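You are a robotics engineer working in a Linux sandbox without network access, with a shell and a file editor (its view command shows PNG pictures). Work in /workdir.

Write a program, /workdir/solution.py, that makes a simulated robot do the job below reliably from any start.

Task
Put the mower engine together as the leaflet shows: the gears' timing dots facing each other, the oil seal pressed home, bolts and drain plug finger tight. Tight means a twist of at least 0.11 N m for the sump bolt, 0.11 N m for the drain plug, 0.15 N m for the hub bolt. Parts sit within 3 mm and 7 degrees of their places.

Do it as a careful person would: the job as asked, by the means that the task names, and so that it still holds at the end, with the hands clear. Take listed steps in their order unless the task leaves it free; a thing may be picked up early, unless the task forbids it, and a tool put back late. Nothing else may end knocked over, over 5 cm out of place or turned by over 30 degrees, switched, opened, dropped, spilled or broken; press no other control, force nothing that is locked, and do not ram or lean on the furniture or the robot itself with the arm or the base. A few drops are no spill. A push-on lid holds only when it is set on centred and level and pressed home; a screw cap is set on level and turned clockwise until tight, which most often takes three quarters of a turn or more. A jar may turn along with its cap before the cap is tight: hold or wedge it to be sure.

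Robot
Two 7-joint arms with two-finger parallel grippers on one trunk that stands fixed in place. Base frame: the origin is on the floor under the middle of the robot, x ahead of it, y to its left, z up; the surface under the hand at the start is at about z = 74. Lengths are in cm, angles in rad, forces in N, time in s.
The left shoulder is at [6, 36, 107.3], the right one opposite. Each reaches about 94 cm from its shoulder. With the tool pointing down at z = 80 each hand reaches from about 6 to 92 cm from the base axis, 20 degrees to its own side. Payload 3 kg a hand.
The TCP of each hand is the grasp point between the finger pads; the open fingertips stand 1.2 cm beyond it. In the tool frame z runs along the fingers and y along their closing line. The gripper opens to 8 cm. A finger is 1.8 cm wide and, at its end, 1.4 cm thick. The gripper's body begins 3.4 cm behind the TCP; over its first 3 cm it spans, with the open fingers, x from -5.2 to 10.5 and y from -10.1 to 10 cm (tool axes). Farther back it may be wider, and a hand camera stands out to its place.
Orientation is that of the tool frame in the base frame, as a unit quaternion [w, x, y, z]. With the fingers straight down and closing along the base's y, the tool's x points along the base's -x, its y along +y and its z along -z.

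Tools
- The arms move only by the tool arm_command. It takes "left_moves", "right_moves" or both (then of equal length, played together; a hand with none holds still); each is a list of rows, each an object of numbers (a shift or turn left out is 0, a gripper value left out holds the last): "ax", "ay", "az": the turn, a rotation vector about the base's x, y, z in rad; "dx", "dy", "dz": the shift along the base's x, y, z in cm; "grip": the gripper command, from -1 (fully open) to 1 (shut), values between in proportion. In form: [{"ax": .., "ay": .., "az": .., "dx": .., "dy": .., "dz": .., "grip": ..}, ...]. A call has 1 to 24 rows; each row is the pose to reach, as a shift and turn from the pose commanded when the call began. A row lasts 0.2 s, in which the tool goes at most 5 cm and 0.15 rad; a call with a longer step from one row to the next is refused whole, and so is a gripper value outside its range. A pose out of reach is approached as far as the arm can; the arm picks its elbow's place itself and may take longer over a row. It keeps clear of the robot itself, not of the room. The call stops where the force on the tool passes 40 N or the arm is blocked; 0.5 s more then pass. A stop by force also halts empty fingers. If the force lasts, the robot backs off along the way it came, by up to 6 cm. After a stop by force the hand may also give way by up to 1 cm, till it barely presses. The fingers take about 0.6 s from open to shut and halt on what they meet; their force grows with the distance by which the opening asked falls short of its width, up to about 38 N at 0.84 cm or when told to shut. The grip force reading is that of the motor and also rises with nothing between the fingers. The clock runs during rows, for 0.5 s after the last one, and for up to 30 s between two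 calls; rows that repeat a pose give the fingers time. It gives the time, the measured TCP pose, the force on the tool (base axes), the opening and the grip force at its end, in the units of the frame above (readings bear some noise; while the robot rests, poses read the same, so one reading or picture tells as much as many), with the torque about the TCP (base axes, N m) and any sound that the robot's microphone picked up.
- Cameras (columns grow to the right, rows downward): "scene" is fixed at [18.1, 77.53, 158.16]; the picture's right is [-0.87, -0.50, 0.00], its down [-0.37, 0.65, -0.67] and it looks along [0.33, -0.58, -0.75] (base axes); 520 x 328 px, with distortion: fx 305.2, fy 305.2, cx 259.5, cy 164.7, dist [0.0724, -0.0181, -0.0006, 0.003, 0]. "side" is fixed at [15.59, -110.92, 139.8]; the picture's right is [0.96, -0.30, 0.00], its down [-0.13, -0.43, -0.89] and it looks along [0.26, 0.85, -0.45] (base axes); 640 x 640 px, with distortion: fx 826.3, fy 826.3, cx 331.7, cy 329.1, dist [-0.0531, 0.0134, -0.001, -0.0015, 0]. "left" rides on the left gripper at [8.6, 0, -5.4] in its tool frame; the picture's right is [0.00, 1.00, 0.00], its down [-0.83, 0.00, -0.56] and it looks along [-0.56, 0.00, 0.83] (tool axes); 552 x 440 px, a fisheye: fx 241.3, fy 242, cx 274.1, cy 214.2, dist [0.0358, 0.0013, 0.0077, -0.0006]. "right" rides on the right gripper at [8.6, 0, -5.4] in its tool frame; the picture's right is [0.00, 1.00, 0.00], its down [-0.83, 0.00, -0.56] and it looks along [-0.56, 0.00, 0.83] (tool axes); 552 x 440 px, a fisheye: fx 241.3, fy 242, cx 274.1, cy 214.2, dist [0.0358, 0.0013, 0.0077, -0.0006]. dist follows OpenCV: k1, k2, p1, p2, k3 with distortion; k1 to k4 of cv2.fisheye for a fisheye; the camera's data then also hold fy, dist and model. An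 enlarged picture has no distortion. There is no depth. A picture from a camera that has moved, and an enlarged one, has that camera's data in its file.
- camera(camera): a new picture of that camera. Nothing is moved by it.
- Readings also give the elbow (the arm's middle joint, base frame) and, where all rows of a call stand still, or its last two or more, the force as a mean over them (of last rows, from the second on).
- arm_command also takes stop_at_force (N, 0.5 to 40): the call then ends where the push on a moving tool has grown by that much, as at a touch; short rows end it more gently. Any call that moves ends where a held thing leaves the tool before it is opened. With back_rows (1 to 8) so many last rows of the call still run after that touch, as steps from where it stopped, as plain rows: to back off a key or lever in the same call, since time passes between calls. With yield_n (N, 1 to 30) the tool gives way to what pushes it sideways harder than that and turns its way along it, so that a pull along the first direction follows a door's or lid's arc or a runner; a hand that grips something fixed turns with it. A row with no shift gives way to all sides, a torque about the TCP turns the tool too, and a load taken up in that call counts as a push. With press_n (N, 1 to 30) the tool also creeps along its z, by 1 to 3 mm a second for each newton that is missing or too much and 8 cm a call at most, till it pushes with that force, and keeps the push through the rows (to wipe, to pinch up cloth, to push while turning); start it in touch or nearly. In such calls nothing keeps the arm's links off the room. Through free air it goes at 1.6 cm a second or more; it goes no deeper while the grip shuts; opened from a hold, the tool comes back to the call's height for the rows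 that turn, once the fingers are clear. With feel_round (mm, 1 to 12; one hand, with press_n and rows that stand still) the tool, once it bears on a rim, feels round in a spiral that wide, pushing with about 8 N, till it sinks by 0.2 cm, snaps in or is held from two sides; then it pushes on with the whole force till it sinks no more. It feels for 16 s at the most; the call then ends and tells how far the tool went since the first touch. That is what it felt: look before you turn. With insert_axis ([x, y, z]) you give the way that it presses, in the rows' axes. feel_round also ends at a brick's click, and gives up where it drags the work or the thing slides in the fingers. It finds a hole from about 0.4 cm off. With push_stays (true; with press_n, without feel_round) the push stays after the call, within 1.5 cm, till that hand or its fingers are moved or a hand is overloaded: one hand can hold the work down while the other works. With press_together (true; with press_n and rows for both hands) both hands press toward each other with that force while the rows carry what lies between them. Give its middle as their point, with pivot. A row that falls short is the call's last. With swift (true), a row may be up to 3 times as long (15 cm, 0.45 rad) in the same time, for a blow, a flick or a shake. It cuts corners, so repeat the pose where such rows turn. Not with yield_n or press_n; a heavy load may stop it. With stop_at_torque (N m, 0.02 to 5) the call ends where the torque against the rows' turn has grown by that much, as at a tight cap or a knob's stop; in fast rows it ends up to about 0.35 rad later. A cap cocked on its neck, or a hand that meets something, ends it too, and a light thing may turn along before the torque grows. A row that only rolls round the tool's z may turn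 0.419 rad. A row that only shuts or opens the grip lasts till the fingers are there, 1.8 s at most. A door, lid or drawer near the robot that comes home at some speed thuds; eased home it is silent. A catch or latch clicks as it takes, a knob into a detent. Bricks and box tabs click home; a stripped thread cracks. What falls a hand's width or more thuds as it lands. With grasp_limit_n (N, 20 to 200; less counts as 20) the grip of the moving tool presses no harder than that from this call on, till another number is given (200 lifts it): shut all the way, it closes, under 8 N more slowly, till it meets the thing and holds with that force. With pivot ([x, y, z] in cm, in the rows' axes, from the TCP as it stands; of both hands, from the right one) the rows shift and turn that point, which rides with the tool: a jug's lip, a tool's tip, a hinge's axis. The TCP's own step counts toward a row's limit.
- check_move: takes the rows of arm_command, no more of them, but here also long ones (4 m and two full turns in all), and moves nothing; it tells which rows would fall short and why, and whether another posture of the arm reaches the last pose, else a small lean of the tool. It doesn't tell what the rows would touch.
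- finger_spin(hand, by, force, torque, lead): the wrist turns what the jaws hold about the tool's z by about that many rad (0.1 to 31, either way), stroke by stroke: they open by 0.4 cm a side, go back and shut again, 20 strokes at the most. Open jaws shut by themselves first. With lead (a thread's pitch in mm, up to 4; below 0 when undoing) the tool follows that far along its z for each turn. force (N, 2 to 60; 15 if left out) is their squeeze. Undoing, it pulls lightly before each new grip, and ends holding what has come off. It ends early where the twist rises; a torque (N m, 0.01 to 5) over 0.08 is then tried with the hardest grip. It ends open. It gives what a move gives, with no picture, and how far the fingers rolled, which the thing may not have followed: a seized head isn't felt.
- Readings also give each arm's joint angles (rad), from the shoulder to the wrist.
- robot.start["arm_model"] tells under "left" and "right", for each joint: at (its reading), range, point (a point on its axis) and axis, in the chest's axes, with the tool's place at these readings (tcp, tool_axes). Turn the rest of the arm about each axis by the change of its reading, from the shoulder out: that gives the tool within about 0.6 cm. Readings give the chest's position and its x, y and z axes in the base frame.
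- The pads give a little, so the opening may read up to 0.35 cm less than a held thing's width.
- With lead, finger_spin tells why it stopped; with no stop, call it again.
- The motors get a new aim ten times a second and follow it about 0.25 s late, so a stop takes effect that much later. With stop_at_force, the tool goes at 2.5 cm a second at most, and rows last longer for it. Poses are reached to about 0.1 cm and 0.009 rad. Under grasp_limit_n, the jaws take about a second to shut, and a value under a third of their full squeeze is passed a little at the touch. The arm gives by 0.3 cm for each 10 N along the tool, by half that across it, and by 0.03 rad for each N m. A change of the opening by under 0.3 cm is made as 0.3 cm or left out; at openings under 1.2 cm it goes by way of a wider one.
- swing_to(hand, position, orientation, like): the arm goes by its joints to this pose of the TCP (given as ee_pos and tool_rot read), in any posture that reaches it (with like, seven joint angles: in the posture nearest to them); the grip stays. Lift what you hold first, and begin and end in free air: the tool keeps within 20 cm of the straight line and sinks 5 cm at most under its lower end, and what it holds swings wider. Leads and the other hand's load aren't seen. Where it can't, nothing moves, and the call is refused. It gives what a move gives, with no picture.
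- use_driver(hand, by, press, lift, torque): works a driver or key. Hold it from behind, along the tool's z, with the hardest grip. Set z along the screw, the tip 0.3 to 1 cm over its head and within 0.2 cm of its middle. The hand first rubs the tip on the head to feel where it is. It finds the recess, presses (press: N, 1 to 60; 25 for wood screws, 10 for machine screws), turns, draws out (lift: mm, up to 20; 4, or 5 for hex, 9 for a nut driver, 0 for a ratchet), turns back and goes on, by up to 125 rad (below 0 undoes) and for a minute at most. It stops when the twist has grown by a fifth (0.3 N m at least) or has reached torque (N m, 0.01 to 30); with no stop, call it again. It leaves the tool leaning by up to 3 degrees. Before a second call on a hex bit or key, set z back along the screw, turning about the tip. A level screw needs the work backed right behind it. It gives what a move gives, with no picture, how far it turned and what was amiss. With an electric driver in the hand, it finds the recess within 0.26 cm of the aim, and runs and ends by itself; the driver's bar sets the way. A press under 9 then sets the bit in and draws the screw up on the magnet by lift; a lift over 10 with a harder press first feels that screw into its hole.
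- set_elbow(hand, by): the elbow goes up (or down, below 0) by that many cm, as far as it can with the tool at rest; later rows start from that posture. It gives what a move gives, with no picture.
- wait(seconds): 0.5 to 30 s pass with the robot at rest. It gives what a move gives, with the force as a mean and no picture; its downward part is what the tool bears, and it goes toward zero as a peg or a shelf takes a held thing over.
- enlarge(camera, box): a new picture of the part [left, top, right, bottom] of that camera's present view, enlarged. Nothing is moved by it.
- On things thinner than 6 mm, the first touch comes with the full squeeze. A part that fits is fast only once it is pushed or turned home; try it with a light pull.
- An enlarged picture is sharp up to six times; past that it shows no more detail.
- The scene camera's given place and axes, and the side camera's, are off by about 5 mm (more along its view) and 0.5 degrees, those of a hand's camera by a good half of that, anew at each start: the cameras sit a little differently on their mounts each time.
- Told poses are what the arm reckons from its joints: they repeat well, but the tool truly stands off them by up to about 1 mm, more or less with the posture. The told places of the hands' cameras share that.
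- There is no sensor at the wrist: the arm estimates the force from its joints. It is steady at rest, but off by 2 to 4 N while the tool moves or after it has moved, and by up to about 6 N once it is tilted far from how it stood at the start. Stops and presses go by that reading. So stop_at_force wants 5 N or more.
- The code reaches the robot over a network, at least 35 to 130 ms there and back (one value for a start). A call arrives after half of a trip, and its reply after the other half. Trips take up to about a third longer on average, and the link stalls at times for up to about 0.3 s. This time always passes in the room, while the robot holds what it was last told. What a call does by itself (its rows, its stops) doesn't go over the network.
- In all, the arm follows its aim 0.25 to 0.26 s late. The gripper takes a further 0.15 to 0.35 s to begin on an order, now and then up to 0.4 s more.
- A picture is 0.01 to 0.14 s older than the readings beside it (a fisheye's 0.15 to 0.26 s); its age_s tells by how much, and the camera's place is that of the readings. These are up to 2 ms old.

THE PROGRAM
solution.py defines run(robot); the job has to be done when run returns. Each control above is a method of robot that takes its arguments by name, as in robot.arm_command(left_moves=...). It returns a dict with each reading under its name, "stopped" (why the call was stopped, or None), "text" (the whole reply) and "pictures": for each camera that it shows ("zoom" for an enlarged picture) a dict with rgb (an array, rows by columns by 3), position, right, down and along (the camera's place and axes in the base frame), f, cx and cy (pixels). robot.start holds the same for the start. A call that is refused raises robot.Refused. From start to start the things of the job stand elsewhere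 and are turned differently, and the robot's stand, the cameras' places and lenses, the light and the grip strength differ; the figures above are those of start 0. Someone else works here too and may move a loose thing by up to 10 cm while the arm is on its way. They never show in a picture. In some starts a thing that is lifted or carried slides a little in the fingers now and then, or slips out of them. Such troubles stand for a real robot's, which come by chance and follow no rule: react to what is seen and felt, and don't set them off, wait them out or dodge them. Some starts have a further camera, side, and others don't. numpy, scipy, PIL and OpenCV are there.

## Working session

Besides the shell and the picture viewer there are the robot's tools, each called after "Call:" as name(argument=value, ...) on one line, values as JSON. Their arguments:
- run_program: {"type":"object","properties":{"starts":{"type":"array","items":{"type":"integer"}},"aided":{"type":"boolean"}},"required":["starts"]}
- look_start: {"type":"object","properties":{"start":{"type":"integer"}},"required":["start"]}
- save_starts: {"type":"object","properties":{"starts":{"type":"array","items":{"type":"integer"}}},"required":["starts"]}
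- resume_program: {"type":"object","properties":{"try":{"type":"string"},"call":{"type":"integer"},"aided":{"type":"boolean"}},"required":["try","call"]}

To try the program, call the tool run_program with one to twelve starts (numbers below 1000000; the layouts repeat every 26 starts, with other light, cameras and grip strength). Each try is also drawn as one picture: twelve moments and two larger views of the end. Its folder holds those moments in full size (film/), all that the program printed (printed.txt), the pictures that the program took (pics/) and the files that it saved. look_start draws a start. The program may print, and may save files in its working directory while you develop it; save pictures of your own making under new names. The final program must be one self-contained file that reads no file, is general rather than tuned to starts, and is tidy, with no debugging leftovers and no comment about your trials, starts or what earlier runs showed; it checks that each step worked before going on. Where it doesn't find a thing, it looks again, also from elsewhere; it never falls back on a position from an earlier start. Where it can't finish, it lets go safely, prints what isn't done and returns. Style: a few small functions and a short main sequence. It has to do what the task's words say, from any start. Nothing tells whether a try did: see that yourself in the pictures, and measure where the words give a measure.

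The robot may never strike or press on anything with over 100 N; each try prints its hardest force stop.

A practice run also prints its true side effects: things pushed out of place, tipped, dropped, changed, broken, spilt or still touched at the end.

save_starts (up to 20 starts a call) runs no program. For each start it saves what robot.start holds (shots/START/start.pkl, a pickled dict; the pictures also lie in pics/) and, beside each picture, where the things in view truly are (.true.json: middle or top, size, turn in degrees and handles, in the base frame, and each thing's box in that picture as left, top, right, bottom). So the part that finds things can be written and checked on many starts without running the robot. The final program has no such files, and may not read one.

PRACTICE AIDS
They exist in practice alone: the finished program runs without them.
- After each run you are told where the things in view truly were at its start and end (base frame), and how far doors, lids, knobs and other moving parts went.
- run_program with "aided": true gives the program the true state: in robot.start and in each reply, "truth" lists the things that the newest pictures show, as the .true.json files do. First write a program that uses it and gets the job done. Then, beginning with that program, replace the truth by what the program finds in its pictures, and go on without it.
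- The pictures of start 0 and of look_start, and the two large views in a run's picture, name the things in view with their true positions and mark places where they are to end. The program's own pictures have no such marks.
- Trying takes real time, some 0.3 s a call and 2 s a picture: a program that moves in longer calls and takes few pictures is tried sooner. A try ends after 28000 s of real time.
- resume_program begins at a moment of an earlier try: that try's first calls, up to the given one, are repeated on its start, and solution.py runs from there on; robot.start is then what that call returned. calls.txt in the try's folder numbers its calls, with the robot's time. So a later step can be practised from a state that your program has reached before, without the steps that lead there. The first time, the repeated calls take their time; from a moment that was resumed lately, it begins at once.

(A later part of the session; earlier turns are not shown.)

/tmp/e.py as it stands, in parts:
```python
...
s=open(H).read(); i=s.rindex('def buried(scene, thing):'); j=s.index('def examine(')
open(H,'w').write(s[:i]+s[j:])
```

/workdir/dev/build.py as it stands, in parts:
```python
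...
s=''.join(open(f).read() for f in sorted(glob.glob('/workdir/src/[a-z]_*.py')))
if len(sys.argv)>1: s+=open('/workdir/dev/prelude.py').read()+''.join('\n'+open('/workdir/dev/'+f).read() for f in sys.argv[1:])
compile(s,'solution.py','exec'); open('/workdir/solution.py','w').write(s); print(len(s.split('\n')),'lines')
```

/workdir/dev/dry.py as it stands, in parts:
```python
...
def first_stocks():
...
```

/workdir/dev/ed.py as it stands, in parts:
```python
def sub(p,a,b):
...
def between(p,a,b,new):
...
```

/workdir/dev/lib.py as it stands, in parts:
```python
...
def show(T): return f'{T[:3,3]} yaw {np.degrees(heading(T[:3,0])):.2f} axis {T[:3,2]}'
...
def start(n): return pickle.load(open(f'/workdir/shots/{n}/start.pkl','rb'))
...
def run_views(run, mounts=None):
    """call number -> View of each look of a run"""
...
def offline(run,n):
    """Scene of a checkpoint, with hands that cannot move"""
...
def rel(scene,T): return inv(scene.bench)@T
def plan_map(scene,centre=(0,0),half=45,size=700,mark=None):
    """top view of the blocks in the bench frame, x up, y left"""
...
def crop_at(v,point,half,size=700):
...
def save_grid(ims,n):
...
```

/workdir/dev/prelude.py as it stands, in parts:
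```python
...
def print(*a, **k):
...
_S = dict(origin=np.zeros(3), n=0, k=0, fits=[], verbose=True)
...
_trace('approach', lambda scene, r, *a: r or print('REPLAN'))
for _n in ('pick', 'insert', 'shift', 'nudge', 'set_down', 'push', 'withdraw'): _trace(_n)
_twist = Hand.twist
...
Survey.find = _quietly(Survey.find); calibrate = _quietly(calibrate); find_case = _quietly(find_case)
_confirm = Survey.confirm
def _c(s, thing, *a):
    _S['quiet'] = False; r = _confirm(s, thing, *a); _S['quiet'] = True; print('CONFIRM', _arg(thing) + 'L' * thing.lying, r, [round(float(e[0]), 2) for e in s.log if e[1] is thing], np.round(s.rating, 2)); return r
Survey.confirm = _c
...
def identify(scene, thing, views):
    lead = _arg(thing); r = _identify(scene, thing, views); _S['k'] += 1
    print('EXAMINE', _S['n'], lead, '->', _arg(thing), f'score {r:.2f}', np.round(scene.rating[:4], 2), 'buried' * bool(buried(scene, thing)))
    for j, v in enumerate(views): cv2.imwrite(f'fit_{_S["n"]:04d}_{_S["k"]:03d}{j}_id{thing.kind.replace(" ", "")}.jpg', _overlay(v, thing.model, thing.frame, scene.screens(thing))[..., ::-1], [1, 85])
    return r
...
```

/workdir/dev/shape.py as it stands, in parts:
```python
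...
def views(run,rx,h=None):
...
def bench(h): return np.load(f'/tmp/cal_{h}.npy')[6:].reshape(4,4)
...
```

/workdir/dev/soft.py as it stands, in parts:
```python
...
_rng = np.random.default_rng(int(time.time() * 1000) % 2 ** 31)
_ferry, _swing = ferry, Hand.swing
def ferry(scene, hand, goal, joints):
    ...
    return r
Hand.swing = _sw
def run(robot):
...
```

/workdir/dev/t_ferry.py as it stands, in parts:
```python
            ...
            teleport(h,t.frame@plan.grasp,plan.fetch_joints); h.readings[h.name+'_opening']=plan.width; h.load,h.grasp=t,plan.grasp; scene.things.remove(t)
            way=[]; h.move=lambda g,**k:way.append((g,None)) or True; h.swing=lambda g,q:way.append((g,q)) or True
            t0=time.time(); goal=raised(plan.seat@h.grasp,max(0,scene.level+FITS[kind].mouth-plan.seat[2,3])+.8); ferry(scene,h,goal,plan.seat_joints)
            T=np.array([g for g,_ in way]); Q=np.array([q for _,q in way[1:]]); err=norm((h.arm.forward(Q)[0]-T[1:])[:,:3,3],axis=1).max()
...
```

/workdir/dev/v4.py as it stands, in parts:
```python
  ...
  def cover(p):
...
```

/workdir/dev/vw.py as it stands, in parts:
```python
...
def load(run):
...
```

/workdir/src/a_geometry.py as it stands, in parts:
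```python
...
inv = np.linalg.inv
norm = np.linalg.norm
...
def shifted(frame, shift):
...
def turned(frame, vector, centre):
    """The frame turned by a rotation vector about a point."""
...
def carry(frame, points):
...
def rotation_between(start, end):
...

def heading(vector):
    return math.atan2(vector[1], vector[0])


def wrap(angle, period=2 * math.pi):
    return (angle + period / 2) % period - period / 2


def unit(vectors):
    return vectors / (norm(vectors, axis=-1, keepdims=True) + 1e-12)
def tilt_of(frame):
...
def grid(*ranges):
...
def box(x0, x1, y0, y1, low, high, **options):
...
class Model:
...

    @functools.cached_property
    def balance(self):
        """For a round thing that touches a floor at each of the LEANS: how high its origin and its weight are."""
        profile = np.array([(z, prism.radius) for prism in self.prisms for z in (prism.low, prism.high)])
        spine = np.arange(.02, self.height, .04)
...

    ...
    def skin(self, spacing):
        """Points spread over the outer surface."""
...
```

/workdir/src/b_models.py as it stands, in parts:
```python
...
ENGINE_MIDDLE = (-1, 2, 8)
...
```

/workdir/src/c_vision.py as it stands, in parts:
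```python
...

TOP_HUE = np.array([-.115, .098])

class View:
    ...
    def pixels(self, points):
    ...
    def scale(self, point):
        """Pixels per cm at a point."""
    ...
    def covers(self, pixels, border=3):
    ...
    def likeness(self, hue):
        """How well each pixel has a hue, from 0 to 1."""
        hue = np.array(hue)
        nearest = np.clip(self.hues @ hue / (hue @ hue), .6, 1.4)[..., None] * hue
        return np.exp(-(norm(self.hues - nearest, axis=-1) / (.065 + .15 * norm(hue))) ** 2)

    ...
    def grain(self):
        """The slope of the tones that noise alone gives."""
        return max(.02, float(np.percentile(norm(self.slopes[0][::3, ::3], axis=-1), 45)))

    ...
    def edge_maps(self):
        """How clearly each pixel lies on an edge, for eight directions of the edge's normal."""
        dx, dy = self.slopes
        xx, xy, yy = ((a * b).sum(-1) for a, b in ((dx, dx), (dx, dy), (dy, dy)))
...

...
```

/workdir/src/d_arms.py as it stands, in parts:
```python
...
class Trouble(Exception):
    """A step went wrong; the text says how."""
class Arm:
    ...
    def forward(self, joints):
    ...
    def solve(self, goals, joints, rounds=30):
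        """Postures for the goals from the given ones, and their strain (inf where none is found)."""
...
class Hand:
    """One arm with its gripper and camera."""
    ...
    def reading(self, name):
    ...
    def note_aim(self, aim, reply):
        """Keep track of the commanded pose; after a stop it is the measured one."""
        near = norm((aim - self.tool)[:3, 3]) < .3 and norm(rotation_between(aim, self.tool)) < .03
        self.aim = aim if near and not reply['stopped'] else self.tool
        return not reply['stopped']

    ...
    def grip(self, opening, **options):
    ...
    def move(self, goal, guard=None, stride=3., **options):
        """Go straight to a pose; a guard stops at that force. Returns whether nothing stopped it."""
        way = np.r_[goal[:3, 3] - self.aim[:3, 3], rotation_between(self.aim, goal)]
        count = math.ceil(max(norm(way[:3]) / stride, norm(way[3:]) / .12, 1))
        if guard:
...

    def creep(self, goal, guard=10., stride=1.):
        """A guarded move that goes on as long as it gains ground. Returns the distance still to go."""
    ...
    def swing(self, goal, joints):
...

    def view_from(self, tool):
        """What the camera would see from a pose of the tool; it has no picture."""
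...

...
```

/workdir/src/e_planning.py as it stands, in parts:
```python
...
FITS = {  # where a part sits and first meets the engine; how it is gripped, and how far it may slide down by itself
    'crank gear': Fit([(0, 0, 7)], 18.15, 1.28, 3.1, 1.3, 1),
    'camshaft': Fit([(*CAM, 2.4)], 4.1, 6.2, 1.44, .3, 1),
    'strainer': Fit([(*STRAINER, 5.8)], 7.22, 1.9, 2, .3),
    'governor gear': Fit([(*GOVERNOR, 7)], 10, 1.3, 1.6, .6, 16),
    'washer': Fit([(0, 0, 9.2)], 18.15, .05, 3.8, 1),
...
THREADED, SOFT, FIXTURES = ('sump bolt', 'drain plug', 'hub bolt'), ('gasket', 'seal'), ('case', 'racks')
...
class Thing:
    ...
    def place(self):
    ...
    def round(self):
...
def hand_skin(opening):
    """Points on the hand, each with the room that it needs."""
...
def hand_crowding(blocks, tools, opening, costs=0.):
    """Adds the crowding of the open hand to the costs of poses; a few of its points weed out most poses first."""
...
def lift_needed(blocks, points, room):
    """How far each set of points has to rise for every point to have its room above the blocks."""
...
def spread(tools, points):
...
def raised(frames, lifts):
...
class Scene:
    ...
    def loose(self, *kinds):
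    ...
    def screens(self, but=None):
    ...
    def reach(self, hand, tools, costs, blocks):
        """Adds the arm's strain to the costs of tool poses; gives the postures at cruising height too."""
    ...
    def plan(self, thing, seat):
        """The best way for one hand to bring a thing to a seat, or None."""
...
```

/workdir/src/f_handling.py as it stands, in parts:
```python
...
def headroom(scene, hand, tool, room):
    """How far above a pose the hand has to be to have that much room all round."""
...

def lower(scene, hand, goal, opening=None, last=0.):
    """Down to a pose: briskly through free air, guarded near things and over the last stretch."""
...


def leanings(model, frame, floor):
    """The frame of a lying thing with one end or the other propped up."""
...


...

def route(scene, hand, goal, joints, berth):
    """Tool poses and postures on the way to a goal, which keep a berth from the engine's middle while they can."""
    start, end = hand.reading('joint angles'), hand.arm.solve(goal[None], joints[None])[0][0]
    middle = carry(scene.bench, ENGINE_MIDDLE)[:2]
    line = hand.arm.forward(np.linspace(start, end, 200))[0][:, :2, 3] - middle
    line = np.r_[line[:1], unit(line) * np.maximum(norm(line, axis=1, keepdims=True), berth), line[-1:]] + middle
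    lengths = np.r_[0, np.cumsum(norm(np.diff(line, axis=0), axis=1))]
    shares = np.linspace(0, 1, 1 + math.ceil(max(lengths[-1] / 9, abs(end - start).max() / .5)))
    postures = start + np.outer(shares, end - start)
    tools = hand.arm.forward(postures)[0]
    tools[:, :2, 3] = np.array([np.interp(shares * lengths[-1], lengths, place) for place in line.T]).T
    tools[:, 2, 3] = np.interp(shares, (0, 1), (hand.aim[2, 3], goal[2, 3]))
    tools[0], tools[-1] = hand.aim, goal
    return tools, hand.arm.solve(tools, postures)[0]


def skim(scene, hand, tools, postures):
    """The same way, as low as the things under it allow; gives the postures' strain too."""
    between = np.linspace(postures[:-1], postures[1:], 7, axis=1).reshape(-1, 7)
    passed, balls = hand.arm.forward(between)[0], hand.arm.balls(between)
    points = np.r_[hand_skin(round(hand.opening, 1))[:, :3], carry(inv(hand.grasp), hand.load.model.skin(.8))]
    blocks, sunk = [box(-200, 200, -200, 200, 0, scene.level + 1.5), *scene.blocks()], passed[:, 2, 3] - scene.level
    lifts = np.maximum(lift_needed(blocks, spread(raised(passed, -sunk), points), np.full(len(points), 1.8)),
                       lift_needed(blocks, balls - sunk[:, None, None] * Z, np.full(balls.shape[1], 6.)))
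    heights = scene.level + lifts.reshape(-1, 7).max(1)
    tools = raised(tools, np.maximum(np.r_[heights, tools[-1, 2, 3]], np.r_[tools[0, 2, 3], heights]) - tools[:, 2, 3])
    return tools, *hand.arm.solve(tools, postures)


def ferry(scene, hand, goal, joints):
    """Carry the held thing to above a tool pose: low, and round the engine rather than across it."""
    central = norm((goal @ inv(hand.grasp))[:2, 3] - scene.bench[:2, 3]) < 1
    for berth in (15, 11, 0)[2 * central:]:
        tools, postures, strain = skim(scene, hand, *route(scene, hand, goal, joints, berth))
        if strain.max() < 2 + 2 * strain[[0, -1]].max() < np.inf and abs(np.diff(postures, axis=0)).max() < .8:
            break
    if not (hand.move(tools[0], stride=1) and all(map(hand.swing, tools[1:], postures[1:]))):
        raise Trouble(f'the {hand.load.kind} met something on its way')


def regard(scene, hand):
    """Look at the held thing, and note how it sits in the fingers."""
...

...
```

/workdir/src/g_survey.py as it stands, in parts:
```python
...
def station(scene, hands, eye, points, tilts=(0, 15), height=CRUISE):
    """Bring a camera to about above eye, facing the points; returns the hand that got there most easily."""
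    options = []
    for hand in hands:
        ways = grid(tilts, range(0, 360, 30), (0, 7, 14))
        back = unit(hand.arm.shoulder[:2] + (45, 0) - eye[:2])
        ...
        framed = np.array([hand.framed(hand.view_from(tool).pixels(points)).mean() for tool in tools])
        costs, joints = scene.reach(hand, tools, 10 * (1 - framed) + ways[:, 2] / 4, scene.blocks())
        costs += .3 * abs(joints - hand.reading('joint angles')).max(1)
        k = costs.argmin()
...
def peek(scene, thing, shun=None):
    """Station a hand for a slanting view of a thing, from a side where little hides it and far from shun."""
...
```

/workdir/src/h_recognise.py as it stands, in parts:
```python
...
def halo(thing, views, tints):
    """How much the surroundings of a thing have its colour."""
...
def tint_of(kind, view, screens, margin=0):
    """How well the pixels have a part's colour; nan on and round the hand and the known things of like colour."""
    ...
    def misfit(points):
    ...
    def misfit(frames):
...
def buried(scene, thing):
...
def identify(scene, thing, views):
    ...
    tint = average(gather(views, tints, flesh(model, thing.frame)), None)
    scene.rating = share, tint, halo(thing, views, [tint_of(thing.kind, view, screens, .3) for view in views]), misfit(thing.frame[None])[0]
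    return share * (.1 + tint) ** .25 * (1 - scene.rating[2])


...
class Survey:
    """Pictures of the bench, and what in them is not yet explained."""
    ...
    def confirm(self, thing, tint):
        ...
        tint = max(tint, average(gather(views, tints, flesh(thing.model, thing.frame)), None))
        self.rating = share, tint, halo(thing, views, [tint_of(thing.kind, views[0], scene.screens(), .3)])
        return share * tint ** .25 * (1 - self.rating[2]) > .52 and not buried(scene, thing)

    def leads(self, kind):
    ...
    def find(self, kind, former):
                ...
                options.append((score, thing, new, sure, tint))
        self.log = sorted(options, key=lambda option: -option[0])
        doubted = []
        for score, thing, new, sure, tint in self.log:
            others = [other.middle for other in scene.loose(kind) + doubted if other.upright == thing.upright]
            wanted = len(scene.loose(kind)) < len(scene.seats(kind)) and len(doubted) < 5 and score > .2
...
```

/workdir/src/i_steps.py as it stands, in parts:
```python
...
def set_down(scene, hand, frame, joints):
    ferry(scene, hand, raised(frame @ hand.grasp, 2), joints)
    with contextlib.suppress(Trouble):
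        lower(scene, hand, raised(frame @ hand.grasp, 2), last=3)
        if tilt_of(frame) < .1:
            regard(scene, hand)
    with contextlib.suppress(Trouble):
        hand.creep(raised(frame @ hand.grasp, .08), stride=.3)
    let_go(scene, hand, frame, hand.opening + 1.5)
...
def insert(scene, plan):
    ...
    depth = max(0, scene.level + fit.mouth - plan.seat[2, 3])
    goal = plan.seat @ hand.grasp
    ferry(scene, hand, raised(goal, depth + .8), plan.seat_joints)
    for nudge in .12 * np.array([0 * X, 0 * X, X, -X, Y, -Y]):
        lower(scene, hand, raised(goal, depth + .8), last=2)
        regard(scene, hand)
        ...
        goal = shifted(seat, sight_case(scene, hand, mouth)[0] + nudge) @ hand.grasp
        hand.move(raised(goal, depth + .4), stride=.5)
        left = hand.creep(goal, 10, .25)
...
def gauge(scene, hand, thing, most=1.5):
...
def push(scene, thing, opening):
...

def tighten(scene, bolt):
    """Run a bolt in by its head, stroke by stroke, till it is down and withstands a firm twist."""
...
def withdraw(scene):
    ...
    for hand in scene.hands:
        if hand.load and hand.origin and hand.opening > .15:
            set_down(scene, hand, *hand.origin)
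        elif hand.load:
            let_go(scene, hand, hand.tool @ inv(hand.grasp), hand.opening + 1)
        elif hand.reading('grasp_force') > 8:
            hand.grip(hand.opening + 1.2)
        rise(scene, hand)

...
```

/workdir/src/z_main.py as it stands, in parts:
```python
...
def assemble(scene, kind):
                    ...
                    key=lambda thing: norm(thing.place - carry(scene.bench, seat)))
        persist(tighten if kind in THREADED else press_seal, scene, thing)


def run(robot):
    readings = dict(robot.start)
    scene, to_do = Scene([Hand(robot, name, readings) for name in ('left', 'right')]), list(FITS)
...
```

```bash
cd /workdir && cp -r src dev/src_045 && cat > /tmp/e1.py <<'EOF'
from ed import *
sub('a_geometry', '''def wrap(angle, period=2 * math.pi):
    return (angle + period / 2) % period - period / 2


''', '')
sub('a_geometry', '''def heading(vector):''', '''def part_way(start, end, share):
    return shifted(turned(start, share * rotation_between(start, end), start[:3, 3]), share * (end - start)[:3, 3])


def heading(vector):''')
sub('d_arms', '''norm(way[3:]) / .12, 1))''', '''norm(way[3:]) / (.05 if guard else .12), 1))''')
sub('d_arms', '''    def view_from(self, tool):''', '''    def glide(self, goal, joints):
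        """A guarded move that ends in a swing if the arm can't go straight; returns whether nothing stopped it."""
        return self.move(goal, 16) and (norm((goal - self.tool)[:3]) < .5 or self.swing(goal, joints))

    def view_from(self, tool):''')
between('f_handling', 'def lower(scene', 'def leanings(', '''def lower(scene, hand, goal, opening=None):
    """Down to a pose: briskly through free air, guarded near things and with a load."""
    brisk = max(scene.level + 11 - goal[2, 3], headroom(scene, hand, goal, 2))
    if not hand.load and hand.tool[2, 3] > goal[2, 3] + brisk + 1:
        hand.move(raised(goal, brisk), stride=4, grip=opening)
    elif opening:
        hand.grip(opening)
    if norm(goal[:3, 3] - hand.tool[:3, 3]) > .15 and hand.creep(goal) > .3:
        raise Trouble('the hand met something on its way down')


''')
between('f_handling', 'def route(scene', 'def regard(', '''def route(scene, hand, goal, joints, berth):
    """Tool poses and postures on the way to a goal, which keep a berth from the engine's middle while they can."""
    postures = np.linspace(hand.reading('joint angles'), hand.arm.solve(goal[None], joints[None])[0][0], 200)
    middle = carry(scene.bench, ENGINE_MIDDLE)[:2]
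    places = hand.arm.forward(postures)[0][:, :2, 3] - middle
    places = np.r_[places[:1], unit(places) * np.maximum(norm(places, axis=1, keepdims=True), berth), places[-1:]] + middle
    line = np.c_[places, np.r_[postures[:1], postures, postures[-1:]]]
    lengths = np.r_[0, np.cumsum(abs(np.diff(line, axis=0) / (8, 8, *[.5] * 7)).max(1) + 1e-6)]
    shares = np.linspace(0, 1, 1 + math.ceil(lengths[-1]))
    line = np.array([np.interp(shares * lengths[-1], lengths, column) for column in line.T]).T
    tools = hand.arm.forward(line[:, 2:])[0]
    tools[:, :3, 3] = np.c_[line[:, :2], np.interp(shares, (0, 1), (hand.aim[2, 3], goal[2, 3]))]
    tools[0], tools[-1] = hand.aim, goal
    return tools, hand.arm.solve(tools, line[:, 2:])[0]


def skim(scene, hand, tools, postures, margin):
    """The same way, as low as the things under it allow; gives the postures' strain too."""
    passed = np.array([part_way(*ends, share) for ends in itertools.pairwise(tools) for share in np.linspace(0, 1, 7)])
    balls = hand.arm.balls(np.linspace(postures[:-1], postures[1:], 7, axis=1).reshape(-1, 7))
    points = np.r_[hand_skin(round(hand.opening, 1))[:, :3], carry(inv(hand.grasp), hand.load.model.skin(.8))]
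    blocks, sunk = [box(-200, 200, -200, 200, 0, scene.level + 1.5), *scene.blocks()], passed[:, 2, 3] - scene.level
    lifts = np.maximum(lift_needed(blocks, spread(raised(passed, -sunk), points), np.full(len(points), margin)),
                       lift_needed(blocks, balls - sunk[:, None, None] * Z, np.full(balls.shape[1], 6.)))
    heights = scene.level + lifts.reshape(-1, 7).max(1)
    tools = raised(tools, np.maximum(np.r_[heights, tools[-1, 2, 3]], np.r_[tools[0, 2, 3], heights]) - tools[:, 2, 3])
    return tools, *hand.arm.solve(tools, postures)


def waypoints(scene, hand, frame, joints, margin):
    """A way for the held thing to above a frame: low, and round the engine rather than across it."""
    central = norm((frame - scene.bench)[:2, 3]) < 1
    for berth in (15, 11, 0)[2 * central:]:
        tools, postures, strain = skim(scene, hand, *route(scene, hand, frame @ hand.grasp, joints, berth), margin)
        if strain.max() < 2 + 2 * strain[[0, -1]].max() < np.inf and abs(np.diff(postures, axis=0)).max() < .8:
            break
    return tools, postures


def ferry(scene, hand, frame, joints):
    """Carry the held thing to above a frame; where it meets something, go back a little and try higher up."""
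    radius = hand.load.model.radius
    for extra in (0, 2, 4.5):
        margin = 1.8 + radius / 6 + extra
        hand.creep(waypoints(scene, hand, frame, joints, margin)[0][0], 20)
        if radius > 5 or extra:
            regard(scene, hand)
        for tool, posture in zip(*waypoints(scene, hand, frame, joints, margin)):
            before = hand.aim
            if norm((tool - before)[:3]) > .1 and not hand.glide(tool, posture):
                hand.creep(before, 20)
                break
        else:
            return
    raise Trouble(f'the {hand.load.kind} met something on its way')


''')
sub('g_survey', '''        costs, joints = scene.reach(hand, tools, 10 * (1 - framed) + ways[:, 2] / 4, scene.blocks())
''', '''        costs = hand_crowding(blocks, raised(tools, -3), 8, 10 * (1 - framed) + ways[:, 2] / 4)
        costs, joints = scene.reach(hand, tools, costs, blocks)
''')
sub('g_survey', '''    options = []
    for hand in hands:
        ways = grid(tilts''', '''    options, blocks = [], scene.blocks()
    for hand in hands:
        ways = grid(tilts''')
sub('i_steps', '''    ferry(scene, hand, raised(frame @ hand.grasp, 2), joints)
    with contextlib.suppress(Trouble):
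        lower(scene, hand, raised(frame @ hand.grasp, 2), last=3)
        if tilt_of(frame) < .1:
            regard(scene, hand)
    with contextlib.suppress(Trouble):
''', '''    ferry(scene, hand, raised(frame, 2), joints)
    with contextlib.suppress(Trouble):
        lower(scene, hand, raised(frame @ hand.grasp, 2))
        if tilt_of(frame) < .1:
            regard(scene, hand)
    with contextlib.suppress(Trouble):
''')
sub('i_steps', '''    goal = plan.seat @ hand.grasp
    ferry(scene, hand, raised(goal, depth + .8), plan.seat_joints)
''', '''    ferry(scene, hand, raised(plan.seat, depth + .8), plan.seat_joints)
    goal = plan.seat @ hand.grasp
''')
sub('i_steps', '''raised(goal, depth + .8), last=2)''', '''raised(goal, depth + .8))''')
sub('i_steps', '''        hand.move(raised(goal, depth + .4), stride=.5)''', '''        hand.move(raised(goal, depth + .4), 16, .5)''')
sub('i_steps', '''def tighten(scene, bolt):''', '''def reseat_dowel(scene, dowel):
    """Push a dowel down again if it has come up through the cover."""
    frame, share = gauge(scene, peek(scene, dowel), dowel)
    if share < .35 or frame[2, 3] - dowel.place[2] > .12:
        push(scene, dowel, 0)


def tighten(scene, bolt):''')
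sub('i_steps', '''        if hand.load and hand.origin and hand.opening > .15:
            set_down(scene, hand, *hand.origin)
        elif hand.load:
''', '''        if hand.load and hand.origin and hand.opening > .15:
            with contextlib.suppress(Trouble):
                set_down(scene, hand, *hand.origin)
        if hand.load and hand.origin and hand.opening > .15:
            hand.creep(raised(hand.tool, scene.level + 1.5 - hand.tool[2, 3]))
        if hand.load:
''')
sub('z_main', '''        persist(tighten if kind in THREADED else press_seal, scene, thing)
''', '''        persist(tighten if kind in THREADED else press_seal, scene, thing)
    for dowel in [thing for thing in scene.things if thing.kind == 'dowel' and kind == 'sump bolt']:
        with contextlib.suppress(Trouble):
            reseat_dowel(scene, dowel)
''')
# memory
sub('c_vision', '''TOP_HUE = np.array([-.115, .098])''', '''TOP_HUE = np.array([-.115, .098], 'f4')''')
sub('c_vision', '''        hue = np.array(hue)
''', '''        hue = np.array(hue, 'f4')
''')
sub('c_vision', '''    @functools.cached_property
    def slopes(self):
        return [cv2.Sobel(self.tones, -1, *order, scale=1 / 8) for order in ((1, 0), (0, 1))]
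''', '''    def slope(self, across, down):
        return cv2.Sobel(self.tones, -1, across, down, scale=1 / 8)
''')
sub('c_vision', '''self.slopes[0][::3, ::3]''', '''self.slope(1, 0)[::3, ::3]''')
sub('c_vision', '''dx, dy = self.slopes''', '''dx, dy = self.slope(1, 0), self.slope(0, 1)''')
# dev-only attributes out of the source
sub('h_recognise', '''    scene.rating = share, tint, halo(thing, views, [tint_of(thing.kind, view, screens, .3) for view in views]), misfit(thing.frame[None])[0]
    return share * (.1 + tint) ** .25 * (1 - scene.rating[2])
''', '''    spill = halo(thing, views, [tint_of(thing.kind, view, screens, .3) for view in views])
    return share * (.1 + tint) ** .25 * (1 - spill)
''')
sub('h_recognise', '''        self.rating = share, tint, halo(thing, views, [tint_of(thing.kind, views[0], scene.screens(), .3)])
        return share * tint ** .25 * (1 - self.rating[2]) > .52 and not buried(scene, thing)
''', '''        spill = halo(thing, views, [tint_of(thing.kind, views[0], scene.screens(), .3)])
        return share * tint ** .25 * (1 - spill) > .52 and not buried(scene, thing)
''')
sub('h_recognise', '''        self.log = sorted(options, key=lambda option: -option[0])
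        doubted = []
        for score, thing, new, sure, tint in self.log:
''', '''        doubted = []
        for score, thing, new, sure, tint in sorted(options, key=lambda option: -option[0]):
''')
EOF
cat dev/ed.py; dev/r /tmp/e1.py && grep -n "rating\|\.log\b\|slopes\|wrap(" dev/*.py | cut -c1-120 | head -40
```

```text
def sub(p,a,b):
    p='/workdir/src/'+p if '/' not in p else p
    s=open(p).read(); assert s.count(a)==1,(p,a,s.count(a)); open(p,'w').write(s.replace(a,b))
def between(p,a,b,new):
    p='/workdir/src/'+p if '/' not in p else p
    s=open(p).read(); i=s.index(a); j=s.index(b,i) if b else len(s); open(p,'w').write(s[:i]+new+s[j:])Traceback (most recent call last):
  File "/tmp/e1.py", line 2, in <module>
    sub('a_geometry', '''def wrap(angle, period=2 * math.pi):
    ~~~^^^^^^^^^^^^^^^^^^^^^^^^^^^^^^^^^^^^^^^^^^^^^^^^^^^^^^
        return (angle + period / 2) % period - period / 2
        ^^^^^^^^^^^^^^^^^^^^^^^^^^^^^^^^^^^^^^^^^^^^^^^^^
    
    
    
    
    ''', '')
    ^^^^^^^^
  File "/workdir/dev/ed.py", line 3, in sub
    s=open(p).read(); assert s.count(a)==1,(p,a,s.count(a)); open(p,'w').write(s.replace(a,b))
      ~~~~^^^
FileNotFoundError: [Errno 2] No such file or directory: '/workdir/src/a_geometry'
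```

```bash
cd /workdir && sed -i "s#p='/workdir/src/'+p if '/' not in p else p#p='/workdir/src/'+p+'.py'*(not p.endswith('.py')) if '/' not in p else p#" dev/ed.py && dev/r /tmp/e1.py && grep -ln "rating\|\.log\b\|slopes\|wrap(" dev/*.py | tr '\n' ' '; cat dev/lib.py dev/dry.py
```

```text
dev/prelude.py dev/t13.py dev/t_id.py """dev: load all src modules into one namespace + drawing helpers"""
import sys,glob,pickle,re,time
sys.path.insert(0,'/workdir/dev')
for f in sorted(glob.glob('/workdir/src/[a-y]_*.py')):
    exec(compile(open(f).read(),f,'exec'),globals())
from vw import load,mont
np.set_printoptions(precision=3,suppress=True,linewidth=170)
def qpose(s): q=s['q']; return pose(s['p'],Rotation.from_quat([q[1],q[2],q[3],q[0]]).as_matrix())
def overlay(view,items,screens=(),crop=None,size=None):
    im=view.rgb.copy()
    allp=[]
    k=1 if crop is None else 2
    im=cv2.resize(im,None,fx=k,fy=k,interpolation=cv2.INTER_CUBIC)
    for model,T in items:
        P,n=view.model_edges(model,T,screens)
        if not len(P): continue
        px=view.pixels(P); off,ok=view.match(px,n,max(2,.05*view.scale(T[:3,3]))); allp.append(px)
        for u,o,f in zip(px,off,ok):
            u=(u+.5)*k-.5
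            cv2.circle(im,(int(u[0]*16),int(u[1]*16)),12,(0,255,0) if f and abs(o)<max(1,.025*view.scale(T[:3,3])) else (255,0,255),-1,cv2.LINE_AA,4)
    if crop is not None and allp:
        p=np.concatenate(allp)*k; c=(p.min(0)+p.max(0))/2; h=(p.max(0)-p.min(0)).max()/2*crop+10
        im=cv2.getRectSubPix(im,(int(2*h),int(2*h)),tuple(map(float,c)))
    return im
def show(T): return f'{T[:3,3]} yaw {np.degrees(heading(T[:3,0])):.2f} axis {T[:3,2]}'
import json
def truths(n):
    T={}
    for f in glob.glob(f'/workdir/shots/{n}/pics/*.true.json'):
        d=json.load(open(f))
        for t in (d if isinstance(d,list) else d['things']): T[(t['name'],tuple(t['centre']))]=t
    return list(T.values())
def true_bench(n):
    g=[t for t in truths(n) if 'gasket' in t['name']][0]['centre']; return flat(g[0]-8.1,g[1]+26.6,74)
def start(n): return pickle.load(open(f'/workdir/shots/{n}/start.pkl','rb'))
import os
def run_views(run, mounts=None):
    """call number -> View of each look of a run"""
    d=rundir(run); logs=[]
    with open(d+'/views.pkl','rb') as f:
        while True:
            try: logs.append(pickle.load(f))
            except EOFError: break
    pics=[(p,json.load(open(p[:-4]+'.json'))) for p in sorted(glob.glob(d+'/pics/*.png'),key=lambda p:int(p.split('/')[-1].split('_')[0])) if re.search('zoom|left|right',p.split('/')[-1])]
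    out={}
    for l in logs[::-1]:
        while pics:
            p,j=pics.pop()
            if np.allclose(j['position'],l['lens']['position'],atol=.02) and abs(j['f']-l['lens']['f'])<.5: break
        else: raise KeyError(l['call'])
        v=View({**l['lens'],'rgb':np.ascontiguousarray(cv2.imread(p)[...,::-1])},l['mount'],[(Model(HAND_BODY+fingers(l['opening'])),l['tool'])])
        v.tool,v.hand,v.call=l['tool'],l['hand'],l['call']; out[l['call']]=v
    return dict(sorted(out.items()))
def state(run,n): return pickle.load(open(rundir(run)+f'/state_{n:04d}.pkl','rb'))
def survey_run(n): return sorted(glob.glob(f'/workdir/runs/03[4-9]_start{n}'))[-1].split('/')[-1]
def rundir(run): return sorted(glob.glob(f'/workdir/runs/{run}*'),key=len)[0]
class _FakeRobot:
    Refused=RuntimeError
    def __init__(s,start): s.start=start
def offline(run,n):
    """Scene of a checkpoint, with hands that cannot move"""
    st=state(run,n); start=pickle.load(open(rundir(run)+'/start.pkl','rb')); r=_FakeRobot(start); readings=dict(start)
    hands=[Hand(r,k,readings) for k in ('left','right')]
    for h,m in zip(hands,st['mounts']): h.mount=m
    scene=Scene(hands); scene.place_engine(st['bench']); scene.bare=st.get('bare')
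    for kind,frame,seated,prisms in st['things'][2:]:
        t=Thing(kind,frame,LEAFLET if kind=='leaflet' else prisms and Model([Prism(*p,seen='') for p in prisms])); t.seated=seated; scene.things.append(t)
    return scene
def rel(scene,T): return inv(scene.bench)@T
def plan_map(scene,centre=(0,0),half=45,size=700,mark=None):
    """top view of the blocks in the bench frame, x up, y left"""
    im=np.full((size,size,3),40,'u1'); k=size/2/half; B=inv(scene.bench)
    px=lambda P:np.c_[size/2-(P[:,1]-centre[1])*k,size/2-(P[:,0]-centre[0])*k].round().astype('i4')
    bl=sorted(((b,t) for t in scene.things for b in t.blocks()),key=lambda p:p[0].high)
    for b,t in bl:
        P=hull(b.circles,24); P=carry(B,np.c_[P,np.zeros(len(P))]); h=b.high-scene.level
        c=(255,80,80) if t is mark else (200,0,200) if t.kind=='obstacle' else tuple([int(min(255,90+h*9))]*3)
        (cv2.polylines(im,[px(P)],True,c,2) if b.wall else cv2.fillPoly(im,[px(P)],c))
    for t in scene.things:
        if not t.seated and t.kind not in('case','racks'):
            cv2.putText(im,t.kind if t.kind!='obstacle' else f'{t.model.height:.1f}',tuple(map(int,px(carry(B,[carry(t.frame,(*t.model.prisms[0].middle,0))]))[0])),0,.4,(255,255,0),1)
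    return im
def best_view(V,point,upto=999):
    vs=[v for c,v in V.items() if c<=upto and v.covers(v.pixels(point),20)]
    return max(vs,key=lambda v:v.scale(point)*(.3+unit(v.eye-point)[2]))
def crop_at(v,point,half,size=700):
    h=int(half*v.scale(point)); im=cv2.getRectSubPix(v.rgb,(2*h,2*h),tuple(map(float,v.pixels(point))))
    return cv2.resize((255*(im/255.)**.8).astype('u1'),(size,size),interpolation=cv2.INTER_CUBIC)
def save_grid(ims,n):
    ims=list(ims); ims+=[np.zeros_like(ims[0])]*(-len(ims)%n)
    cv2.imwrite('/tmp/m.png',np.concatenate([np.concatenate(ims[i:i+n],1) for i in range(0,len(ims),n)])[...,::-1])
"""offline dry run of the planning: actions teleport"""
from lib import *
def first_stocks():
    runs={}
    for p in sorted(glob.glob('/workdir/runs/0*_start*')):
        m=re.match(r'(\d+)_start(\d+)$',p.split('/')[-1])
        if m and int(m[1])>=34 and glob.glob(p+'/state_*') and os.path.exists(p+'/start.pkl'):
            n=min(int(q[-8:-4]) for q in glob.glob(p+'/state_*'))
            if n<140 and state(p.split('/')[-1],n)['extra'].get('after')=='stock': runs[int(m[2])]=(p.split('/')[-1],n)
    return runs
def seat_it(scene,t,seat):
    t.frame,t.seated=seat,True
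    if t.kind in THREADED: t.frame=raised(t.frame,THREADS[t.kind].home+scene.level-t.place[2])
def upto(run,n,stop):
    scene=offline(run,n)
    for kind in FITS:
        if kind==stop: break
        for t,seat in zip(scene.loose(kind),scene.seats(kind)): seat_it(scene,t,seat)
    return scene
def settle(scene,t,frame):
    t.frame=frame; m=t.middle; tilt=t.model.settled(tilt_of(frame)) if t.model.radius<5 else 0
    if abs(tilt-tilt_of(frame))>.05:
        t.frame=flat(0,0,scene.floor(t.foot),heading(frame[:3,2]))@t.model.tipped(tilt); t.frame=shifted(t.frame,(m-t.middle)*(1,1,0))
def dry(scene,kind,things=None,most=8):
    out=[]
    for _ in range(most):
        ts,seats=things or scene.loose(kind),scene.seats(kind)
        if not ts: return out+['MISSING'],False
        options=[(plan,t) for t in ts for seat in seats if (plan:=scene.plan(t,seat))]
        if options:
            plan,t=min(options,key=lambda o:o[0].cost)
            if plan.cost>6: out.append(f'cost {plan.cost:.1f}')
            seat_it(scene,t,min(seats,key=lambda seat:norm((seat-plan.seat)[:3,3]))); return out,True
        for t,plan,action in ways_out(scene,ts):
            if plan: break
        else: return out+[f'NONE {rel(scene,ts[0].frame)[:3,3].round(1)}'],False
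        if action is nudge:
            w=unit((plan.seat-t.frame)[:3,3]); out.append(f'nudge {plan.cost:.1f} {w[:2].round(1)} o{plan.opening}'); f=shifted(t.frame,3.2*w); t.frame=f; settle(scene,t,raised(f,scene.floor(t.foot)-t.foot[2]))
        else:
            out.append(f'{"shift" if t.kind==kind else "shift "+t.kind} {plan.cost:.1f} {np.degrees(tilt_of(t.frame)):.0f}>{np.degrees(tilt_of(plan.seat)):.0f}'); settle(scene,t,plan.seat)
    return out+['ENDLESS'],False
if __name__=='__main__':
    runs=first_stocks()
    for s in [int(a) for a in sys.argv[1].split(',')]:
        if s not in runs: continue
        scene=offline(*runs[s]); res=[]; t0=time.time()
        for kind in FITS:
            while scene.seats(kind):
                out,ok=dry(scene,kind)
                if out: res.append(f'{kind}: '+', '.join(out))
                if not ok:
                    t=(scene.loose(kind) or [None])[0]
                    if t is None: t=Thing(kind,scene.seats(kind)[0]); scene.things.append(t)
                    seat_it(scene,t,scene.seats(kind)[0])
        print(s,res,f'{time.time()-t0:.0f}s',flush=True)
```

```bash
cd /workdir && cat > /tmp/e2.py <<'EOF'
from ed import *
sub('a_geometry', '''def part_way(''', '''def close(one, other, distance, angle):
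    return norm((one - other)[:3, 3]) < distance and norm(rotation_between(one, other)) < angle


def part_way(''')
sub('d_arms', '''        near = norm((aim - self.tool)[:3, 3]) < .3 and norm(rotation_between(aim, self.tool)) < .03
        self.aim = aim if near and not reply['stopped'] else self.tool
''', '''        self.aim = aim if close(aim, self.tool, .3, .03) and not reply['stopped'] else self.tool
''')
sub('d_arms', '''(norm((goal - self.tool)[:3]) < .5 or self.swing(goal, joints))''', '''(close(goal, self.tool, .6, .06) or self.swing(goal, joints))''')
sub('f_handling', '''if norm((tool - before)[:3]) > .1 and not hand.glide(tool, posture):''', '''if not close(tool, before, .2, .02) and not hand.glide(tool, posture):''')
P='/workdir/dev/prelude.py'
sub(P, ''', [round(float(e[0]), 2) for e in s.log if e[1] is thing], np.round(s.rating, 2)); return r''', ''', f'halo {_S.get("halo", 0):.2f}'); return r''')
sub(P, '''f'score {r:.2f}', np.round(scene.rating[:4], 2),''', '''f'score {r:.2f} halo {_S["halo"]:.2f}',''')
sub(P, '''_confirm = Survey.confirm
''', '''_halo = halo
def halo(*a):
    _S['halo'] = r = _halo(*a); return r
_confirm = Survey.confirm
''')
sub(P, "'set_down', 'push', 'withdraw')", "'set_down', 'push', 'withdraw', 'reseat_dowel')")
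S='/workdir/dev/soft.py'
sub(S, "_ferry, _swing = ferry, Hand.swing", "_ferry, _swing = ferry, Hand.glide")
sub(S, "Hand.swing = _sw", "Hand.glide = _sw")
sub('/workdir/dev/t_ferry.py', '''way=[]; h.move=lambda g,**k:way.append((g,None)) or True; h.swing=lambda g,q:way.append((g,q)) or True
            t0=time.time(); goal=raised(plan.seat@h.grasp,max(0,scene.level+FITS[kind].mouth-plan.seat[2,3])+.8); ferry(scene,h,goal,plan.seat_joints)''',
'''t0=time.time(); way=list(zip(*waypoints(scene,h,raised(plan.seat,max(0,scene.level+FITS[kind].mouth-plan.seat[2,3])+.8),plan.seat_joints,1.8+t.model.radius/6)))''')
EOF
dev/r /tmp/e2.py && dev/r dev/t_ferry.py 0,6 2>&1 | cut -c1-150; dev/r dev/t15.py 2>&1 | tr '\n' ';'
```

```text
0 crank gear left 6 z [10.8 11.6 11.6 10.1 20.3 20.3] dq 0.27 err 0.00 0.3s
0 camshaft right 6 z [ 3.9  5.9  6.  10.4 15.9 15.9] dq 0.49 err 0.00 0.2s
0 strainer left 5 z [ 6.7  6.7  6.7 10.  10. ] dq 0.25 err 0.00 0.2s
0 governor gear left 9 z [ 4.   6.9  7.2  7.2  7.   7.   7.  12.1 12.1] dq 0.59 err 0.00 0.4s
0 washer right 5 z [ 9.1 16.7 19.9 20.7 20.7] dq 0.47 err 0.00 0.2s
0 spool left 9 z [ 4.1  4.5  5.3  6.8  6.9  6.8  5.2 12.8 12.8] dq 0.56 err 0.00 0.3s
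0 dowel left 9 z [ 6.6  6.6  6.6  6.6  6.3  3.8  3.4 10.1 10.1] dq 0.43 err 0.00 0.3s
0 dowel right 7 z [10.2 10.2  5.9 13.9 13.9 13.9 11.4] dq 0.56 err 0.00 0.3s
0 gasket right 5 z [ 7.1 13.5 22.1 22.6 22.7] dq 0.26 err 0.00 0.4s
0 cover left 6 z [ 7.2  7.4 14.6 22.3 22.3 22.3] dq 0.17 err 0.00 0.6s
0 sump bolt left 9 z [14.3 14.5 14.1 13.3 13.2 13.2 10.1 13.2 13.1] dq 0.78 err 0.00 1.3s
0 sump bolt right 7 z [ 6.7  7.6  7.3  6.7  7.3 13.1 13. ] dq 0.50 err 0.00 0.4s
0 drain plug right 12 z [ 6.7  6.7  6.7  6.1  8.  12.3 12.6 12.6  8.   9.  14.2 14.2] dq 0.56 err 0.00 0.7s
0 seal right 3 z [13.2 20.3 20.3] dq 0.44 err 0.00 0.2s
0 pulley left 5 z [ 3.7  9.2 17.9 20.4 20.4] dq 0.22 err 0.00 0.4s
0 hub left 4 z [ 7.9 14.4 20.4 20.4] dq 0.36 err 0.00 0.3s
6 crank gear left 7 z [ 3.9  3.9  3.9  8.4 18.6 20.3 20.3] dq 0.25 err 0.00 0.4s
6 camshaft left 7 z [ 5.8  5.8  6.   6.  10.4 15.9 15.9] dq 0.41 err 0.00 0.3s
6 strainer right 12 z [ 3.6  4.2  4.9  5.6  7.8  9.2  8.9  8.3  7.   6.9 10.  10. ] dq 0.54 err 0.00 0.5s
6 governor gear left 6 z [ 8.3  8.3  3.7  4.5 12.1 12.1] dq 0.42 err 0.00 0.2s
6 washer left 5 z [ 7.   9.5 18.8 20.4 20.3] dq 0.37 err 0.00 0.2s
6 spool left 9 z [ 3.5  3.5  3.6  5.7  7.8  7.8  7.4 12.  12. ] dq 0.36 err 0.00 0.4s
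6 dowel left 4 z [ 3.4  3.4 10.1 10.1] dq 0.42 err 0.00 0.1s
6 dowel right 12 z [ 5.2  5.2  5.2  5.2  5.2  4.7  4.9 12.5 12.5 12.5 11.4 11.4] dq 0.49 err 0.00 0.4s
6 gasket right 5 z [17.1 17.1 22.  22.7 22.7] dq 0.27 err 0.00 0.4s
6 cover left 6 z [ 5.9 13.3 15.  22.5 22.5 22.4] dq 0.29 err 0.11 0.6s
6 sump bolt left 7 z [ 4.2  6.5  6.1  5.5  4.9 13.1 13.1] dq 0.47 err 0.00 0.2s
6 sump bolt right 10 z [ 7.   7.1  4.6  5.7  6.8  7.2  6.6  6.  13.1 13.1] dq 0.58 err 0.00 0.5s
6 drain plug right 11 z [ 8.5  8.5  8.  12.3 13.9 13.9 12.6  8.  11.4 14.2 14.2] dq 0.28 err 0.00 0.6s
6 seal right 6 z [ 3.6  3.6  9.4 16.5 20.2 20.2] dq 0.16 err 0.00 0.4s
6 pulley left 6 z [ 3.7  3.7 11.1 17.4 20.4 20.4] dq 0.20 err 0.00 0.4s
6 hub left 6 z [ 4.3  4.3  6.5 14.4 20.4 20.4] dq 0.14 err 0.00 0.4s
import 81;views 452 [(552, 552, 3), (552, 552, 3), (552, 552, 3), (552, 552, 3)];__init__  99 141 0.7s;find_leaflet  99 125 0.7s;find gasket 108 191 6.4s;find cover 118 207 6.9s;find camshaft 136 220 3.1s;find hub 136 220 3.1s;find pulley 136 228 3.5s;find crank gear 136 228 2.7s;find washer 136 228 3.3s;find governor gear 136 228 4.7s;find seal 136 228 0.9s;find drain plug 136 228 5.1s;find strainer 136 228 13.4s;find spool 136 228 12.9s;find sump bolt 137 243 21.2s;find hub bolt 137 228 6.1s;find dowel 137 228 5.9s;find_rest  137 193 0.2s;plan gasket 245;shift gasket 164;plan cover 167;shift cover 168;plan sump bolt 133;shift sump bolt 172;plan hub 144;shift hub 334;nudge hub 248;
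```

```bash
cd /workdir && sed -i 's/hand.creep(waypoints(scene, hand, frame, joints, margin)\[0\]\[0\], 20)/hand.creep(waypoints(scene, hand, frame, joints, margin)[0][0], 30)/' src/f_handling.py && (dev/r dev/dry.py 0,1,2,3,4,5,6 > /tmp/d0.txt 2>&1 & dev/r dev/dry.py 7,8,9,10,11,12 > /tmp/d1.txt 2>&1; wait); cat /tmp/d0.txt /tmp/d1.txt | cut -c1-400
cat > /tmp/v7.py <<'EOF'
from dry import *
run,n=first_stocks()[7]; scene=offline(run,n); V=run_views(run)
t=min(scene.loose('sump bolt'),key=lambda t:norm(rel(scene,t.frame)[:2,3]-(6.3,6.1)))
print(run,n,show(rel(scene,t.frame)),carry(inv(scene.bench),t.middle),scene.bench[:3,3])
vs=sorted([v for c,v in V.items() if c<=n and v.covers(v.pixels(t.middle),20)],key=lambda v:-v.scale(t.middle))
save_grid([plan_map(scene,(5,5),16,500,t)]+[crop_at(v,t.middle,9,500) for v in vs[:5]],3)
EOF
dev/r /tmp/v7.py
```

```text
Still running in the background as job /tmp/bash_jobs.1000/86717fae3eed (pid 2821).
```

```bash
cat /tmp/bash_jobs.1000/86717fae3eed/stdout /tmp/bash_jobs.1000/86717fae3eed/stderr
```

```text
0 ['sump bolt: shift 2.7 84>84', 'sump bolt: shift 3.6 84>84', 'hub bolt: shift 11.2 74>74'] 92s
1 ['strainer: shift 1.5 0>0', 'sump bolt: shift 4.3 84>84', 'sump bolt: shift 4.7 84>84', 'seal: shift 3.6 0>0'] 90s
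2 ['gasket: cost 7.1', 'sump bolt: shift 3.2 83>83', 'sump bolt: shift 6.0 83>83', 'sump bolt: shift 3.0 83>83', 'sump bolt: shift 6.2 84>84'] 86s
3 ['crank gear: shift 1.8 0>0', 'spool: MISSING', 'gasket: cost 7.4', 'sump bolt: shift 2.0 84>84', 'hub bolt: shift 3.4 74>74'] 54s
4 ['strainer: shift 1.5 0>0', 'sump bolt: shift 5.4 84>84', 'sump bolt: shift 3.2 84>84', 'sump bolt: shift 3.3 83>83', 'sump bolt: shift 5.4 83>83'] 90s
5 ['crank gear: shift 2.7 0>0', 'spool: shift 6.0 0>0', 'gasket: cost 6.1', 'sump bolt: cost 6.5', 'hub bolt: shift 3.2 74>74'] 89s
6 ['gasket: cost 6.7', 'sump bolt: shift 2.5 84>84', 'sump bolt: shift 4.7 86>86', 'hub bolt: nudge 6.8 [-0.3  1. ] o7.5, shift 3.6 74>74'] 81s
7 ['crank gear: cost 6.6', 'spool: shift hub 1.2 0>0, nudge 4.3 [0.1 1. ] o7.5', 'sump bolt: shift 4.4 83>83', 'sump bolt: shift 2.2 84>84', 'sump bolt: NONE [6.3 6.1 1.1]', 'hub bolt: shift 4.0 74>74'] 277s
8 ['strainer: shift 1.2 0>0', 'sump bolt: shift 3.0 84>84'] 52s
9 ['gasket: cost 7.1', 'sump bolt: cost 7.2', 'sump bolt: shift 2.5 84>84', 'hub bolt: shift 1.7 74>74'] 72s
12 ['crank gear: shift 1.3 0>0', 'gasket: cost 7.2', 'sump bolt: shift 2.4 84>84', 'sump bolt: shift 9.2 83>83', 'hub bolt: shift 4.7 74>74'] 80s
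044_start7 76 [6.305 6.06  1.131] yaw 166.16 axis [ 0.969 -0.239 -0.058] [8.82  5.441 0.981] [68.008 -7.254 73.966]
```

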